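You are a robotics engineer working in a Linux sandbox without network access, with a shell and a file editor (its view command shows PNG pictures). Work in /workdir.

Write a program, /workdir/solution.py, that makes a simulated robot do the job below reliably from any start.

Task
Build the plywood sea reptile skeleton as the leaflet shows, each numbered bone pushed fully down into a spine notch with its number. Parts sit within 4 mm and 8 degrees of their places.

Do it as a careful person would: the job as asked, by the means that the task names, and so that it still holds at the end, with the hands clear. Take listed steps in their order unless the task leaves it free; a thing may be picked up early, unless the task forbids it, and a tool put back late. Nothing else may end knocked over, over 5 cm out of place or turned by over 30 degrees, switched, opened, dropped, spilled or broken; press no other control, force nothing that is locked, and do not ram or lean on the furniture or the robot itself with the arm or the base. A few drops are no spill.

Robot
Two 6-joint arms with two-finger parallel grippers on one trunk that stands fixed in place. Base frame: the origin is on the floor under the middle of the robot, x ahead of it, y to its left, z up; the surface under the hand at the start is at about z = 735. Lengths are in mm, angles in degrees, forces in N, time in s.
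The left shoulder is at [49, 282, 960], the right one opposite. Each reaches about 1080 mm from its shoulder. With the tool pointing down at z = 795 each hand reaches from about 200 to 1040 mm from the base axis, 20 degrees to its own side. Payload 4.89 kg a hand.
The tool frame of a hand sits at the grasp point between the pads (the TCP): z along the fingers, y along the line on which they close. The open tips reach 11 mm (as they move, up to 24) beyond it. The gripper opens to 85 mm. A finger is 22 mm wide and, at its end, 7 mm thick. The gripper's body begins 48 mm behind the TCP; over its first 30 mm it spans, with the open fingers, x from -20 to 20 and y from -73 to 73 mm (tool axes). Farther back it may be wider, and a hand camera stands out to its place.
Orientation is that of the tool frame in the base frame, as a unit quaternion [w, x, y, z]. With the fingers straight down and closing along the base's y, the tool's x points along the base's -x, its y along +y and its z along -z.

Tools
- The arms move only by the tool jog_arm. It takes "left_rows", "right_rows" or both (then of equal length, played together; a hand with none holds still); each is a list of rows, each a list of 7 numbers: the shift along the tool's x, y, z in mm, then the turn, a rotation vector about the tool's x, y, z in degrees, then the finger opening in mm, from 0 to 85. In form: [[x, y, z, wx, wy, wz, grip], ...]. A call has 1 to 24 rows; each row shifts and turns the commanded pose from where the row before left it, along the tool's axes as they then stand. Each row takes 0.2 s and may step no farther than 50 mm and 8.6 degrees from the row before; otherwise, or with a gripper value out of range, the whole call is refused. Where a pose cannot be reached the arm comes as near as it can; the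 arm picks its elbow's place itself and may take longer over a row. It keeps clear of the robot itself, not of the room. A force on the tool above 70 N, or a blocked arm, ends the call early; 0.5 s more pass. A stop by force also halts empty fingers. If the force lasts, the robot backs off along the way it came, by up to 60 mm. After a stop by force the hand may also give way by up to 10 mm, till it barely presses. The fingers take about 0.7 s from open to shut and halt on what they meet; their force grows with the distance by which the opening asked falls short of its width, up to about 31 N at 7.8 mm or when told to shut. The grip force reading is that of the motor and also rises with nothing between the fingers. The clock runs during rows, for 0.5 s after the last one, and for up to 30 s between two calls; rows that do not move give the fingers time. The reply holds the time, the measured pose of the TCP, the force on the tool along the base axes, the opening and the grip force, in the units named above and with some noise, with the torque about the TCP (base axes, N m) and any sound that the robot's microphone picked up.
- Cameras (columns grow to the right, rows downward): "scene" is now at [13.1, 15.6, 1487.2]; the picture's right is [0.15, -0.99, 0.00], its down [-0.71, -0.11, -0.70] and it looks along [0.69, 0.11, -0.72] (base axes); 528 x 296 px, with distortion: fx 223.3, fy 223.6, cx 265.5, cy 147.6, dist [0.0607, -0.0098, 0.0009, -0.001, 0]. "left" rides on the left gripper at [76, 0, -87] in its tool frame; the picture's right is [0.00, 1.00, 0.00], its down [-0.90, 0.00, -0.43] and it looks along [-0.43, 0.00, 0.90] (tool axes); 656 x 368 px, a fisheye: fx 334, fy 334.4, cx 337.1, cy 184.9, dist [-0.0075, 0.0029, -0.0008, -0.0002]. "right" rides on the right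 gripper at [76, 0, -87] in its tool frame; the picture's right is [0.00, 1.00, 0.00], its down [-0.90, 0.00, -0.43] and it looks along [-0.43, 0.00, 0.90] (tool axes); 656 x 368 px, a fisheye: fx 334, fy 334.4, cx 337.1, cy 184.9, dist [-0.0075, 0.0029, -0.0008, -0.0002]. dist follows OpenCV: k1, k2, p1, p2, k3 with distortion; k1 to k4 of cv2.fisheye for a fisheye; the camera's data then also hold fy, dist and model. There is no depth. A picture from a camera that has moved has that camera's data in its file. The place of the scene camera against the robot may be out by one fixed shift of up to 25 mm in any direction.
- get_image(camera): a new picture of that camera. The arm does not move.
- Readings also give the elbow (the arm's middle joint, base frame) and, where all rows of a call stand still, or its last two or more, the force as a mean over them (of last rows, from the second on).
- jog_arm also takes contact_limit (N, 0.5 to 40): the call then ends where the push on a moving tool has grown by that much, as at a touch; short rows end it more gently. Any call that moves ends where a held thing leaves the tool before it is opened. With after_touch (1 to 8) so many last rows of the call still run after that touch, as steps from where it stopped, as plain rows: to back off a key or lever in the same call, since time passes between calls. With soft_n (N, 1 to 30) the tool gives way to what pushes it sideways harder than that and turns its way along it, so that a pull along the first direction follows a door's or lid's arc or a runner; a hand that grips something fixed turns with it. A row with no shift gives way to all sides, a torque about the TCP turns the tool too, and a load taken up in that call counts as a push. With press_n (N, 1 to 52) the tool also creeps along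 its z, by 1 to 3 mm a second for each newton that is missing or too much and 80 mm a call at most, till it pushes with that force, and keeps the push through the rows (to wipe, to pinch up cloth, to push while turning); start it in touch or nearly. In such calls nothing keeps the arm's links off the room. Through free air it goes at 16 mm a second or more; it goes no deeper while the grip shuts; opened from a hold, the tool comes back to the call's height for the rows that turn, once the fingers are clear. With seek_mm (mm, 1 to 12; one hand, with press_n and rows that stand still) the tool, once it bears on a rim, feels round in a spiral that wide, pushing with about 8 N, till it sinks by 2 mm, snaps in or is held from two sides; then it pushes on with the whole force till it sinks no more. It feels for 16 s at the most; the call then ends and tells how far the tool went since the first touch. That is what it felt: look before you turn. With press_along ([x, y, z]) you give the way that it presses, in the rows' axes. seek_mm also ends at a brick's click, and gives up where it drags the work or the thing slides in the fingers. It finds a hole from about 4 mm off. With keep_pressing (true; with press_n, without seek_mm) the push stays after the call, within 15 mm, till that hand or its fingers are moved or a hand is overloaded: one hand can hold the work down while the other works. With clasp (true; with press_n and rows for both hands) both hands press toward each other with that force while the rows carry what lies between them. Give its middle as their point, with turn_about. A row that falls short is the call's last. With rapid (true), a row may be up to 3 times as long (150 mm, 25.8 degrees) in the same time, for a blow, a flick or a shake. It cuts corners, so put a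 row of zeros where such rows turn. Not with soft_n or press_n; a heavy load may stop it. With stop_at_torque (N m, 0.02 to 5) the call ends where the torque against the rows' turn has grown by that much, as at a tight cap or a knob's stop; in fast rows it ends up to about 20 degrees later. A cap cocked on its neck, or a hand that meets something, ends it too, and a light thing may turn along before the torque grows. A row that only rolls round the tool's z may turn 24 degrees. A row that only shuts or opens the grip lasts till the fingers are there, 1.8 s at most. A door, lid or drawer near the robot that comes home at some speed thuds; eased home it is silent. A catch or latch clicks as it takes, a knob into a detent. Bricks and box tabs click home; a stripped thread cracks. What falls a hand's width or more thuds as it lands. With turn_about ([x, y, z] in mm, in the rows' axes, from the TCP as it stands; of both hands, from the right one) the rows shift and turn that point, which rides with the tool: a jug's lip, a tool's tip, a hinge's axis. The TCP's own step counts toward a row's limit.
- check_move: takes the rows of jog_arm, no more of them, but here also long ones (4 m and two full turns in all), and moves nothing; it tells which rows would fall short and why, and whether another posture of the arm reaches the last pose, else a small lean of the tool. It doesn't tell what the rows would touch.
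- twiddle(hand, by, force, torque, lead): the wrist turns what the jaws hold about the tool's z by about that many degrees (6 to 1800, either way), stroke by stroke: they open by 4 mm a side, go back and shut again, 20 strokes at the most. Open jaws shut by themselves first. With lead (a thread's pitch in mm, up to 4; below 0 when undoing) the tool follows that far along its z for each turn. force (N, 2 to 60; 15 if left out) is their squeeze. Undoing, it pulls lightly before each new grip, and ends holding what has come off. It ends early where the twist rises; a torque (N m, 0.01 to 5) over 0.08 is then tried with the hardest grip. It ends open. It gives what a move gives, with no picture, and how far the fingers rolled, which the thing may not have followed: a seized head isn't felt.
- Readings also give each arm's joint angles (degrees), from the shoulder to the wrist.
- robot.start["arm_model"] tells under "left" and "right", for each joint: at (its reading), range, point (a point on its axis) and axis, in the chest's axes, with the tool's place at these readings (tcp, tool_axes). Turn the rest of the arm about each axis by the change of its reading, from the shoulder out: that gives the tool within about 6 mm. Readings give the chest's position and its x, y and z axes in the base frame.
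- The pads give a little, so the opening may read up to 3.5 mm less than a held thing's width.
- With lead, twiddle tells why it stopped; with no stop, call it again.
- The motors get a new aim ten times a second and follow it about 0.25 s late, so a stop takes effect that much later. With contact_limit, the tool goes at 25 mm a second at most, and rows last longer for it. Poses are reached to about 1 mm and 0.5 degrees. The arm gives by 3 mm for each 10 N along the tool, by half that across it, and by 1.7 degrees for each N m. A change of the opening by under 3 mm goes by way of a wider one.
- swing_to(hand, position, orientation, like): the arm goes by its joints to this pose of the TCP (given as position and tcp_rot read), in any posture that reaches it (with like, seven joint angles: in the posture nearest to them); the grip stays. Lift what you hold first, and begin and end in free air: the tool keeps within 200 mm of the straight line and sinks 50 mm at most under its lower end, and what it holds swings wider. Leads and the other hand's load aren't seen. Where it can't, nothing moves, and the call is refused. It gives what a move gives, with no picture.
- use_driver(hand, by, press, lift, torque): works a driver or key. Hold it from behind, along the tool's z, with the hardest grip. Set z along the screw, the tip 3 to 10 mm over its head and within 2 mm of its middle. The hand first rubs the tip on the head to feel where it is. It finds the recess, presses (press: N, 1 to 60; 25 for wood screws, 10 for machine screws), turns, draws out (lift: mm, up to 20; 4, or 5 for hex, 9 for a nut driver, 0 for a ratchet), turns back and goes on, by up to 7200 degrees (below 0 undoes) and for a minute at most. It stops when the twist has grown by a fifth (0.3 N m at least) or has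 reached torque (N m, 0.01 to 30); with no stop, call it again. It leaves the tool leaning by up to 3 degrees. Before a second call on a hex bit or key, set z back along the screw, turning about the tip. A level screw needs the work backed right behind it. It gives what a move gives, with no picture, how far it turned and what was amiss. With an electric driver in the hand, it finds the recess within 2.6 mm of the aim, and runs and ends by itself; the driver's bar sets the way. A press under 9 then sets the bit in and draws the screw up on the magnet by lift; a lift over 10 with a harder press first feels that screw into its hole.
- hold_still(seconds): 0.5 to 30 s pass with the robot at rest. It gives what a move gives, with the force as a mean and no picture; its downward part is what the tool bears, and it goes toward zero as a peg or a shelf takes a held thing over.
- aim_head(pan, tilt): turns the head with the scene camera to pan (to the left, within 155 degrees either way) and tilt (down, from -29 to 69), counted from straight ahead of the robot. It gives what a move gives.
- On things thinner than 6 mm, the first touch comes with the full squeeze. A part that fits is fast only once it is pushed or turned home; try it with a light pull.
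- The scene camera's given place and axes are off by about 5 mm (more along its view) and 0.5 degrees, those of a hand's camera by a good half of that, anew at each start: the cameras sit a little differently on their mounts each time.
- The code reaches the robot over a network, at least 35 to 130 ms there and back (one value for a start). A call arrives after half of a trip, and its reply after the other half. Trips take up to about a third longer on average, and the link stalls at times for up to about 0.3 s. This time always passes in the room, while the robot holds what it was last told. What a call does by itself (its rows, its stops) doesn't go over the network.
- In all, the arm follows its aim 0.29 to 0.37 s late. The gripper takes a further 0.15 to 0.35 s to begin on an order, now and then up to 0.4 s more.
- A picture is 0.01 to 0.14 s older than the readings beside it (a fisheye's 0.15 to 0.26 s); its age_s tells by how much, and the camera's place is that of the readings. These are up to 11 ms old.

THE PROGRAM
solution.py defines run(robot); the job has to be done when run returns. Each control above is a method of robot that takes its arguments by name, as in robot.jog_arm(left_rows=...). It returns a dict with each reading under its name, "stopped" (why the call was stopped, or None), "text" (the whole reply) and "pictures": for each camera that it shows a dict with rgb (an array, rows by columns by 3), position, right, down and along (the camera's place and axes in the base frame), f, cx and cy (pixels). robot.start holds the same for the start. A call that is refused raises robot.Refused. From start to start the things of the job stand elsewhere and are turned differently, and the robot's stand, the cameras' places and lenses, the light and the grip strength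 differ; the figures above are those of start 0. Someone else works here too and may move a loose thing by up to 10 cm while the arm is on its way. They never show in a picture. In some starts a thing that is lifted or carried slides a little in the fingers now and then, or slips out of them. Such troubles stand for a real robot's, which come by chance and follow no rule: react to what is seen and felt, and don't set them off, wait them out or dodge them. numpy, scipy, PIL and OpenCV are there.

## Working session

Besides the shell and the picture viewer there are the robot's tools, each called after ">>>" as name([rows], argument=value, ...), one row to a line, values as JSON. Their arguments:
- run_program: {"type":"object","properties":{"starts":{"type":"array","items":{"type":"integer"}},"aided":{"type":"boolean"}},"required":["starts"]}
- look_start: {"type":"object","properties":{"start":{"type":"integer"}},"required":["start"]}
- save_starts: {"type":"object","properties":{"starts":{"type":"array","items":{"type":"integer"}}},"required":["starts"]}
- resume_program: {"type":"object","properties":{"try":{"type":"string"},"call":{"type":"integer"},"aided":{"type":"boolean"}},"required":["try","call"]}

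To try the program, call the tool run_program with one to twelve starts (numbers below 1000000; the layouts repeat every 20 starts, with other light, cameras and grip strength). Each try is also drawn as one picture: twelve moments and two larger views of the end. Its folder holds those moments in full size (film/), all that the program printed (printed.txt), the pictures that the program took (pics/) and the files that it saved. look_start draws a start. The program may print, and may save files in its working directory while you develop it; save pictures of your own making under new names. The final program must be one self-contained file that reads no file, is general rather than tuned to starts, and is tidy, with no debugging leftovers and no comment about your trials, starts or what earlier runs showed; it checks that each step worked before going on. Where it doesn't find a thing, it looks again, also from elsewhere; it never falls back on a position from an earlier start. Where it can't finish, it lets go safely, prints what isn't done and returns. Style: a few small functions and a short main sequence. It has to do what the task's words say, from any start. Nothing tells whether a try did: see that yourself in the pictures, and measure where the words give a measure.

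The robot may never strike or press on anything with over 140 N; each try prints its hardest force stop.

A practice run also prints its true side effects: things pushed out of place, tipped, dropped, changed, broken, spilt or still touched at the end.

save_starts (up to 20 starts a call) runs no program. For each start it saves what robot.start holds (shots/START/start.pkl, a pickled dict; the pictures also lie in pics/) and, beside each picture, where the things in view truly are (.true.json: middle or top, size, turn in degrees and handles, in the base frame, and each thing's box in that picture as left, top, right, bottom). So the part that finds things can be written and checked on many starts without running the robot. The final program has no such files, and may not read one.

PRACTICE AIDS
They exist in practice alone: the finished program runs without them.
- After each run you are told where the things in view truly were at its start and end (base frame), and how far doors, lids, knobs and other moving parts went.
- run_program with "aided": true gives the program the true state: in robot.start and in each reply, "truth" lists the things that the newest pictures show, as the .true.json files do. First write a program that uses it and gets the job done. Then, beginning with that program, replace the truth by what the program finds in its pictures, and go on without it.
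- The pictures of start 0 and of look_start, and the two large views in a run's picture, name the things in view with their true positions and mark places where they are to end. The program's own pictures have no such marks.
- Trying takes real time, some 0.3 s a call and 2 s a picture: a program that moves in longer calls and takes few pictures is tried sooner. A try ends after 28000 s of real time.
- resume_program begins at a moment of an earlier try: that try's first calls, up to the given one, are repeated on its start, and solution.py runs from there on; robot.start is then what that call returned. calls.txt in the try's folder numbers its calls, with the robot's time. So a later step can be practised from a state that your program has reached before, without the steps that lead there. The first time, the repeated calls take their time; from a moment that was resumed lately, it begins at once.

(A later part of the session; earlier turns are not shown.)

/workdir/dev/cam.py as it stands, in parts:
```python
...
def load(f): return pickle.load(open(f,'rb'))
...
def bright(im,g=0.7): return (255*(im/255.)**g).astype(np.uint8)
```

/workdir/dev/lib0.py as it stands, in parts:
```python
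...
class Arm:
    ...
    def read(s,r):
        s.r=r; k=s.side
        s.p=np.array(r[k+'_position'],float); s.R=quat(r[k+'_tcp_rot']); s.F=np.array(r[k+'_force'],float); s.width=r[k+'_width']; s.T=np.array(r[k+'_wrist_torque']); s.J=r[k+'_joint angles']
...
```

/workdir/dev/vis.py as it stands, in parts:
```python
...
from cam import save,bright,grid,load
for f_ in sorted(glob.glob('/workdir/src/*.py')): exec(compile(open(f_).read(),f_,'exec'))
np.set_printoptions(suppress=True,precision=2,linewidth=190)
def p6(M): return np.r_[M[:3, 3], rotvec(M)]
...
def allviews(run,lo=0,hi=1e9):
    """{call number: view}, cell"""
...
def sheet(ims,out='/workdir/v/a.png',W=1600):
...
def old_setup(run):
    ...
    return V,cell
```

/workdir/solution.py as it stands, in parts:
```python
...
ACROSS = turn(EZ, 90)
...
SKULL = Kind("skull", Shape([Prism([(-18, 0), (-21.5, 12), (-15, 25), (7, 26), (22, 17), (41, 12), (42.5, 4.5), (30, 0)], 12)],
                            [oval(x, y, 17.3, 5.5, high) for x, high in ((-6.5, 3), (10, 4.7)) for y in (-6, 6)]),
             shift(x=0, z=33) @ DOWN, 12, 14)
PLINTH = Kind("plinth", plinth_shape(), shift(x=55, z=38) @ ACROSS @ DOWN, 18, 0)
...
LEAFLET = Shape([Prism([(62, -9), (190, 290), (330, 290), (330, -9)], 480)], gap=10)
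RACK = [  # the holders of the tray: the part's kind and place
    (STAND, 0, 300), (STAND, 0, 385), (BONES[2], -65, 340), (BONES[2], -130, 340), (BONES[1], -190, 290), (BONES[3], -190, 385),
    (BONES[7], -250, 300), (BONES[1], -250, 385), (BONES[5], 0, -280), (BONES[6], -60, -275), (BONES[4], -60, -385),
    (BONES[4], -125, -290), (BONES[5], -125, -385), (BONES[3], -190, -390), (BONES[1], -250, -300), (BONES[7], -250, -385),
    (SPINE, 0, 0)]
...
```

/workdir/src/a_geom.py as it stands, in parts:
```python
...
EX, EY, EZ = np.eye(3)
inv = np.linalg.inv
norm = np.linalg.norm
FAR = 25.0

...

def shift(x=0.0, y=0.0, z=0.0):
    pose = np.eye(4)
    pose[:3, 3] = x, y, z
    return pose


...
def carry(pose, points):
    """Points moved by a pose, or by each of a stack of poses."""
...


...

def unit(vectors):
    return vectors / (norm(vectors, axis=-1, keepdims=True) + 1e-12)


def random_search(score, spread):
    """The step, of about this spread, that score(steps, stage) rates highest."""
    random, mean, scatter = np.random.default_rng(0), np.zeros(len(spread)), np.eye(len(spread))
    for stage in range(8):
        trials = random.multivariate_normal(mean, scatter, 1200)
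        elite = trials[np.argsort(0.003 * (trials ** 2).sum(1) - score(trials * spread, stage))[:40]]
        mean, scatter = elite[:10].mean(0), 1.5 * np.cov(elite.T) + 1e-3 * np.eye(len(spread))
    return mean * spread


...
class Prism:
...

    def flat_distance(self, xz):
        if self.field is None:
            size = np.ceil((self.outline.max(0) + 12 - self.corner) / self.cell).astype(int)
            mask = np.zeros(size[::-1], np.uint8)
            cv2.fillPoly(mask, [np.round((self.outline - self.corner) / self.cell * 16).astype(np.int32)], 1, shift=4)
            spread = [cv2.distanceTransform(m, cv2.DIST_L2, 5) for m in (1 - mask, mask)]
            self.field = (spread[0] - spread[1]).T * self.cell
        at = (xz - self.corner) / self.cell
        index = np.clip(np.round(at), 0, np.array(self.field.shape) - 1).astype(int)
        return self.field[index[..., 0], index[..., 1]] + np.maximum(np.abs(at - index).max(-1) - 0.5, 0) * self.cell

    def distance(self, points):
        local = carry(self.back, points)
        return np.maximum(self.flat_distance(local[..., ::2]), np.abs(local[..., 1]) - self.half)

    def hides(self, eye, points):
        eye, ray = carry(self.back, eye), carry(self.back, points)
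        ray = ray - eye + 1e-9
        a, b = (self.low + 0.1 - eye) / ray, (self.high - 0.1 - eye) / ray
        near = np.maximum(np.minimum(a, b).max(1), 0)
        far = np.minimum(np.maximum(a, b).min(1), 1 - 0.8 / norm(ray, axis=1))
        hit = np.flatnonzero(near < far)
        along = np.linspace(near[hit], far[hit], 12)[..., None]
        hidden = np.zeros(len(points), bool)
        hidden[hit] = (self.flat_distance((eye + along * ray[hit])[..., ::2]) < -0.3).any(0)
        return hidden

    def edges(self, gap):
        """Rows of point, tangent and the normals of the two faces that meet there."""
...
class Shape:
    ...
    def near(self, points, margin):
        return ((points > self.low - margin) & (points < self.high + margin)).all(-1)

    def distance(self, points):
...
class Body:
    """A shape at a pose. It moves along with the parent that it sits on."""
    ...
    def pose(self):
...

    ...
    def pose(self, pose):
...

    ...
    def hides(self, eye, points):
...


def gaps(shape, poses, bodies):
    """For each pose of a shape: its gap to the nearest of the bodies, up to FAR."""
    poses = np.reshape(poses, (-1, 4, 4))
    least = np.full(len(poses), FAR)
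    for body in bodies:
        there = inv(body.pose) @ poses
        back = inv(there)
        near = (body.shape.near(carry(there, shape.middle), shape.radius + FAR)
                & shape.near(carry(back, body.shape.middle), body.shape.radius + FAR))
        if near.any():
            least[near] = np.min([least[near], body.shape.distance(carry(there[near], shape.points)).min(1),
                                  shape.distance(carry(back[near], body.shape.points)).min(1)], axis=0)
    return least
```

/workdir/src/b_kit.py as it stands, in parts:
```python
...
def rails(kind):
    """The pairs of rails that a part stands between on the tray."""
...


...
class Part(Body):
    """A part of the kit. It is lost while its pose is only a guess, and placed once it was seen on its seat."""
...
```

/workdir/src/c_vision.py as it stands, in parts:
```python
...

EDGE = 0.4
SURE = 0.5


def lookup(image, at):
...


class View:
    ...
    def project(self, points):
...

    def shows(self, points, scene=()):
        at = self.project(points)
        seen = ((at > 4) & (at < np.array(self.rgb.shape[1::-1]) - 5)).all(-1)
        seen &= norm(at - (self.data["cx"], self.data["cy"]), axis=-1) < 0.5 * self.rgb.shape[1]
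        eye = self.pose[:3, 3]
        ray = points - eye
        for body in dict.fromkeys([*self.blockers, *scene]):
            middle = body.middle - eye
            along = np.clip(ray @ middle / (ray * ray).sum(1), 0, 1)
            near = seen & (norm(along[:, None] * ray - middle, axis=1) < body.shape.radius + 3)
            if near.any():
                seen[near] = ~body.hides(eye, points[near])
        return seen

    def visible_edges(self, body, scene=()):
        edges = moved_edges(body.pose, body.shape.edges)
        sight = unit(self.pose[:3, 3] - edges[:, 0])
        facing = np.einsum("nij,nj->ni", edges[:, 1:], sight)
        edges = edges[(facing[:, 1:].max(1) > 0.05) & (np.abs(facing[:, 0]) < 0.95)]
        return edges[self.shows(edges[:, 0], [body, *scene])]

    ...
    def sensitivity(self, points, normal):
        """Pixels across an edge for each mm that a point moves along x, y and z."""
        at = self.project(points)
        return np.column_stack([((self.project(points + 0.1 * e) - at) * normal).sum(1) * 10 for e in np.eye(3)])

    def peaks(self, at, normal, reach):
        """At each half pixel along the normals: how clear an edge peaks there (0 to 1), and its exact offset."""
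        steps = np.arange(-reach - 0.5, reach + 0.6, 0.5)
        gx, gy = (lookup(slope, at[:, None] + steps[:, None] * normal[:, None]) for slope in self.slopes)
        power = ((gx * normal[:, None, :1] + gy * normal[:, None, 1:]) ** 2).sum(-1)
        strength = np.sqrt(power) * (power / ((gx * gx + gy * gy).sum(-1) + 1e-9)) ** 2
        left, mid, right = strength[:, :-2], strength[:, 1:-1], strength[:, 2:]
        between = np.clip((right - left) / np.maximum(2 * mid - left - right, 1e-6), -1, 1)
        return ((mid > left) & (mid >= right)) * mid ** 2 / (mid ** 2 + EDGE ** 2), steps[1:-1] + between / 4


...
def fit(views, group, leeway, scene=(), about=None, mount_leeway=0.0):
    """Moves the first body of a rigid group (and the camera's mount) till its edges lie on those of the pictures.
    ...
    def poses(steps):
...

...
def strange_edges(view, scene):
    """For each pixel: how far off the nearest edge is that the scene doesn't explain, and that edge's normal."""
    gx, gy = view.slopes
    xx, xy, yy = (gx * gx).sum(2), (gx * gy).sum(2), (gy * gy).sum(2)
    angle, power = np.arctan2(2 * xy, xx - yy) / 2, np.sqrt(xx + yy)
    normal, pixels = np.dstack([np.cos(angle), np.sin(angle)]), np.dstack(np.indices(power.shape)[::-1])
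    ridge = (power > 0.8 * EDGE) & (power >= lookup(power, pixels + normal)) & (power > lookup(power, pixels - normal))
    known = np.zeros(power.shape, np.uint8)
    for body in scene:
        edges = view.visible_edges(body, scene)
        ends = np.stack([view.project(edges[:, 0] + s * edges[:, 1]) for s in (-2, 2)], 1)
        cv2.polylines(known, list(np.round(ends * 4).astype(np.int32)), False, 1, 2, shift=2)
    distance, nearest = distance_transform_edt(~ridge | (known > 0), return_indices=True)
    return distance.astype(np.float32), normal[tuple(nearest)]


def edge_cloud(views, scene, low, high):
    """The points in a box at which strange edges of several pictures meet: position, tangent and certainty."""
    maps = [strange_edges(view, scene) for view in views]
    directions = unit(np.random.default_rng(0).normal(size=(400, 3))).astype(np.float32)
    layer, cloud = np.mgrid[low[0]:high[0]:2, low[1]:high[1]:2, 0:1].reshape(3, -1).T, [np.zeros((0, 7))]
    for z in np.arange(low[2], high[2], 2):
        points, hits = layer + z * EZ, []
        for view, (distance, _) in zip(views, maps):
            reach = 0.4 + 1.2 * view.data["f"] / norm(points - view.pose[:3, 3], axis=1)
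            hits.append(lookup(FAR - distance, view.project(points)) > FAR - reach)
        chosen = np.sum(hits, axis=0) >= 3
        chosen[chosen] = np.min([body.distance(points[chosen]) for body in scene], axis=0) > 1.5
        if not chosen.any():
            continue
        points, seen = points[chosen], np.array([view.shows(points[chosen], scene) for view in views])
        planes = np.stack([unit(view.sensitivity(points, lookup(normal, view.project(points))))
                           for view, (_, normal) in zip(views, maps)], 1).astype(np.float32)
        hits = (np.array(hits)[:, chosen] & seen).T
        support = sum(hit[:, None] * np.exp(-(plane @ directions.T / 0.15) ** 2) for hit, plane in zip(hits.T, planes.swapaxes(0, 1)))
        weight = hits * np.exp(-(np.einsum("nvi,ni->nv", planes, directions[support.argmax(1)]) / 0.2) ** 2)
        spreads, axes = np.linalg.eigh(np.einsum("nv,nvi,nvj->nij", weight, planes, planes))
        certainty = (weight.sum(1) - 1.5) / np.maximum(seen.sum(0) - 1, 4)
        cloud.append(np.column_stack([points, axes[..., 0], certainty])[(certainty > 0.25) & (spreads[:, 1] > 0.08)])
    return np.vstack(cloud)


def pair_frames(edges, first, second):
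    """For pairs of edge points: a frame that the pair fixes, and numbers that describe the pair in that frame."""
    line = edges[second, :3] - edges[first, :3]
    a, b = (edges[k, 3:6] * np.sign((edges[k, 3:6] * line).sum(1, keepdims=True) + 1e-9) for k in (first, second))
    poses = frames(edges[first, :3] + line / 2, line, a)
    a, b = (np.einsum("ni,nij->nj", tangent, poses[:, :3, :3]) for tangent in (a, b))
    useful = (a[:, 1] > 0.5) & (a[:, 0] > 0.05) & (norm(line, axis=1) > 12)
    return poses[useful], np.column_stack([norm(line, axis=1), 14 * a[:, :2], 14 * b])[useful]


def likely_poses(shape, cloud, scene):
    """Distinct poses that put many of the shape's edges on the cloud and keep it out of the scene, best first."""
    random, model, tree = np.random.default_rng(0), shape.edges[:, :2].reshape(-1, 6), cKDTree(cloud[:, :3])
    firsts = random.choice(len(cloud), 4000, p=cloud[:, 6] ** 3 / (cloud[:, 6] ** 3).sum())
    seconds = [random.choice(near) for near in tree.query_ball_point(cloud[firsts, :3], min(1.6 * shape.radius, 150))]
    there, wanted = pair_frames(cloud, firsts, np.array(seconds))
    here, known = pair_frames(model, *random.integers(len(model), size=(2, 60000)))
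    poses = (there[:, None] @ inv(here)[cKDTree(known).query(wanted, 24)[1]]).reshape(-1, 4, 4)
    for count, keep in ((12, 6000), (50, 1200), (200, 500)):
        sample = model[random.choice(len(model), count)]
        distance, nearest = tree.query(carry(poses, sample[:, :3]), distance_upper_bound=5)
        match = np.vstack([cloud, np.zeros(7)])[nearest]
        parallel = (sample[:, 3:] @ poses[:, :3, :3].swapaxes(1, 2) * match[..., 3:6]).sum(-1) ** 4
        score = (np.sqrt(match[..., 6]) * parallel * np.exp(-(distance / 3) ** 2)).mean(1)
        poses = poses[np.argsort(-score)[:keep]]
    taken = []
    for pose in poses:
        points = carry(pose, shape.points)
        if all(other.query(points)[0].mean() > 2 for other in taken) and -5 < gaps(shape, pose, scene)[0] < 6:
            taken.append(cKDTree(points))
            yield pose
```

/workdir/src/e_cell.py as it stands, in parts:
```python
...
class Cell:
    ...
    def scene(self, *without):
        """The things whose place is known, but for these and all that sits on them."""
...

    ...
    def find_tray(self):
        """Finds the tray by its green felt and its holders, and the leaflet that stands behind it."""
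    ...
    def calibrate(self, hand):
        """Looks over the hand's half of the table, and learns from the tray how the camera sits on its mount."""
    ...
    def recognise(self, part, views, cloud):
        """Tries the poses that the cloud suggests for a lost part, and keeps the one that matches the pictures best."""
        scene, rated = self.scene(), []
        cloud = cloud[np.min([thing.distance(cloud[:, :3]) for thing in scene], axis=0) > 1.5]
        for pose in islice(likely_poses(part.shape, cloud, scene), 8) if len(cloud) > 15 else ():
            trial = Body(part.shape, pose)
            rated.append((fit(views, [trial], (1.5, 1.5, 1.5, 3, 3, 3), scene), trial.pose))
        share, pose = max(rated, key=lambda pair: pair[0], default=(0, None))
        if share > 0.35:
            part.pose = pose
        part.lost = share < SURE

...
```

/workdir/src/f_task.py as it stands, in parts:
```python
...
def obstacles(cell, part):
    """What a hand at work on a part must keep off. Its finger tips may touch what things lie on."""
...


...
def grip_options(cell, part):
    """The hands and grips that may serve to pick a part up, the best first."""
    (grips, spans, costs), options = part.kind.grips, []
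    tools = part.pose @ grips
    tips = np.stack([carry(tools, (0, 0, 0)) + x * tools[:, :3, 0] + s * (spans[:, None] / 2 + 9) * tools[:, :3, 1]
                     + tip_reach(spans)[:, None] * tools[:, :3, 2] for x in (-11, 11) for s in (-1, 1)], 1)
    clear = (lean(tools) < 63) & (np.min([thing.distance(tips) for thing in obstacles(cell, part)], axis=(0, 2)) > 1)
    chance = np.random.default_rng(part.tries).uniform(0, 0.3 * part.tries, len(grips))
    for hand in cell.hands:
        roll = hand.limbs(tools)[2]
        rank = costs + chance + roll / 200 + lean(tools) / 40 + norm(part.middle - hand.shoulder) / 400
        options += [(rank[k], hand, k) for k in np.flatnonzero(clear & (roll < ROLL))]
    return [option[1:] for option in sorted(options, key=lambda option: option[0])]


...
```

```bash
cd /workdir/dev; cat > t25.py <<'E'
from vis import *
for run in ('012_start3','012_start27','012_start34'):
    V,cell=old_setup(run); t=time.time(); views=cell.find_tray()
    for h in cell.hands: views+=cell.calibrate(h)
    print(len(views),len(V),p6(cell.tray.pose),time.time()-t)
    pickle.dump(([k for v in views for k in V if V[k] is v],cell.tray.pose,cell.fixtures[-1].pose,[h.mount[0] for h in cell.hands]),open(f'/workdir/dev/{run}.pkl','wb'))
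E
cat >> vis.py <<'E'
def old_state(run):
    V,cell=allviews(run,0,63); ks,T,Lf,ms=pickle.load(open(f'/workdir/dev/{run}.pkl','rb'))
    cell.tray.pose=T; cell.fixtures.append(cell.tray)
    for kind, x, y in RACK:
        cell.fixtures.append(Body(rails(kind), shift(x, y) @ ACROSS, cell.tray))
        cell.parts.append(Part(kind, shift(x, y, -kind.shape.low[2]) @ ACROSS, cell.tray))
    cell.fixtures.append(Body(LEAFLET,Lf))
    for h,m in zip(cell.hands,ms): h.mount[0]=m
    return [V[k] for k in ks],cell
E
../py t25.py
cat > t26.py <<'E'
from vis import *
views,cell=old_state('012_start3'); t=time.time()
maps=[strange_edges(v,cell.scene()) for v in views]; print(time.time()-t)
ims=[]
for v,m in list(zip(views,maps))[:20:3]:
    im=bright(v.rgb,0.7).copy(); im[m[0]==0]=(255,0,0); ims.append(im[::-1,::-1]); print((m[0]==0).mean())
sheet(ims[:6],W=1312)
E
../py t26.py
```

```text
20 20 [745.88 -39.02 744.41   0.03   0.06   0.46] 27.66867971420288
20 20 [785.11 -73.3  744.36   0.06   0.07   0.8 ] 31.867448329925537
20 20 [752.41 102.06 744.15   0.01   0.     0.73] 23.951806783676147
18.829185485839844
0.09393640641569459
0.07204815084835631
0.09218418610816544
0.08001391834570519
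0.10114412115588547
0.08576352067868505
0.08157973223753977
```

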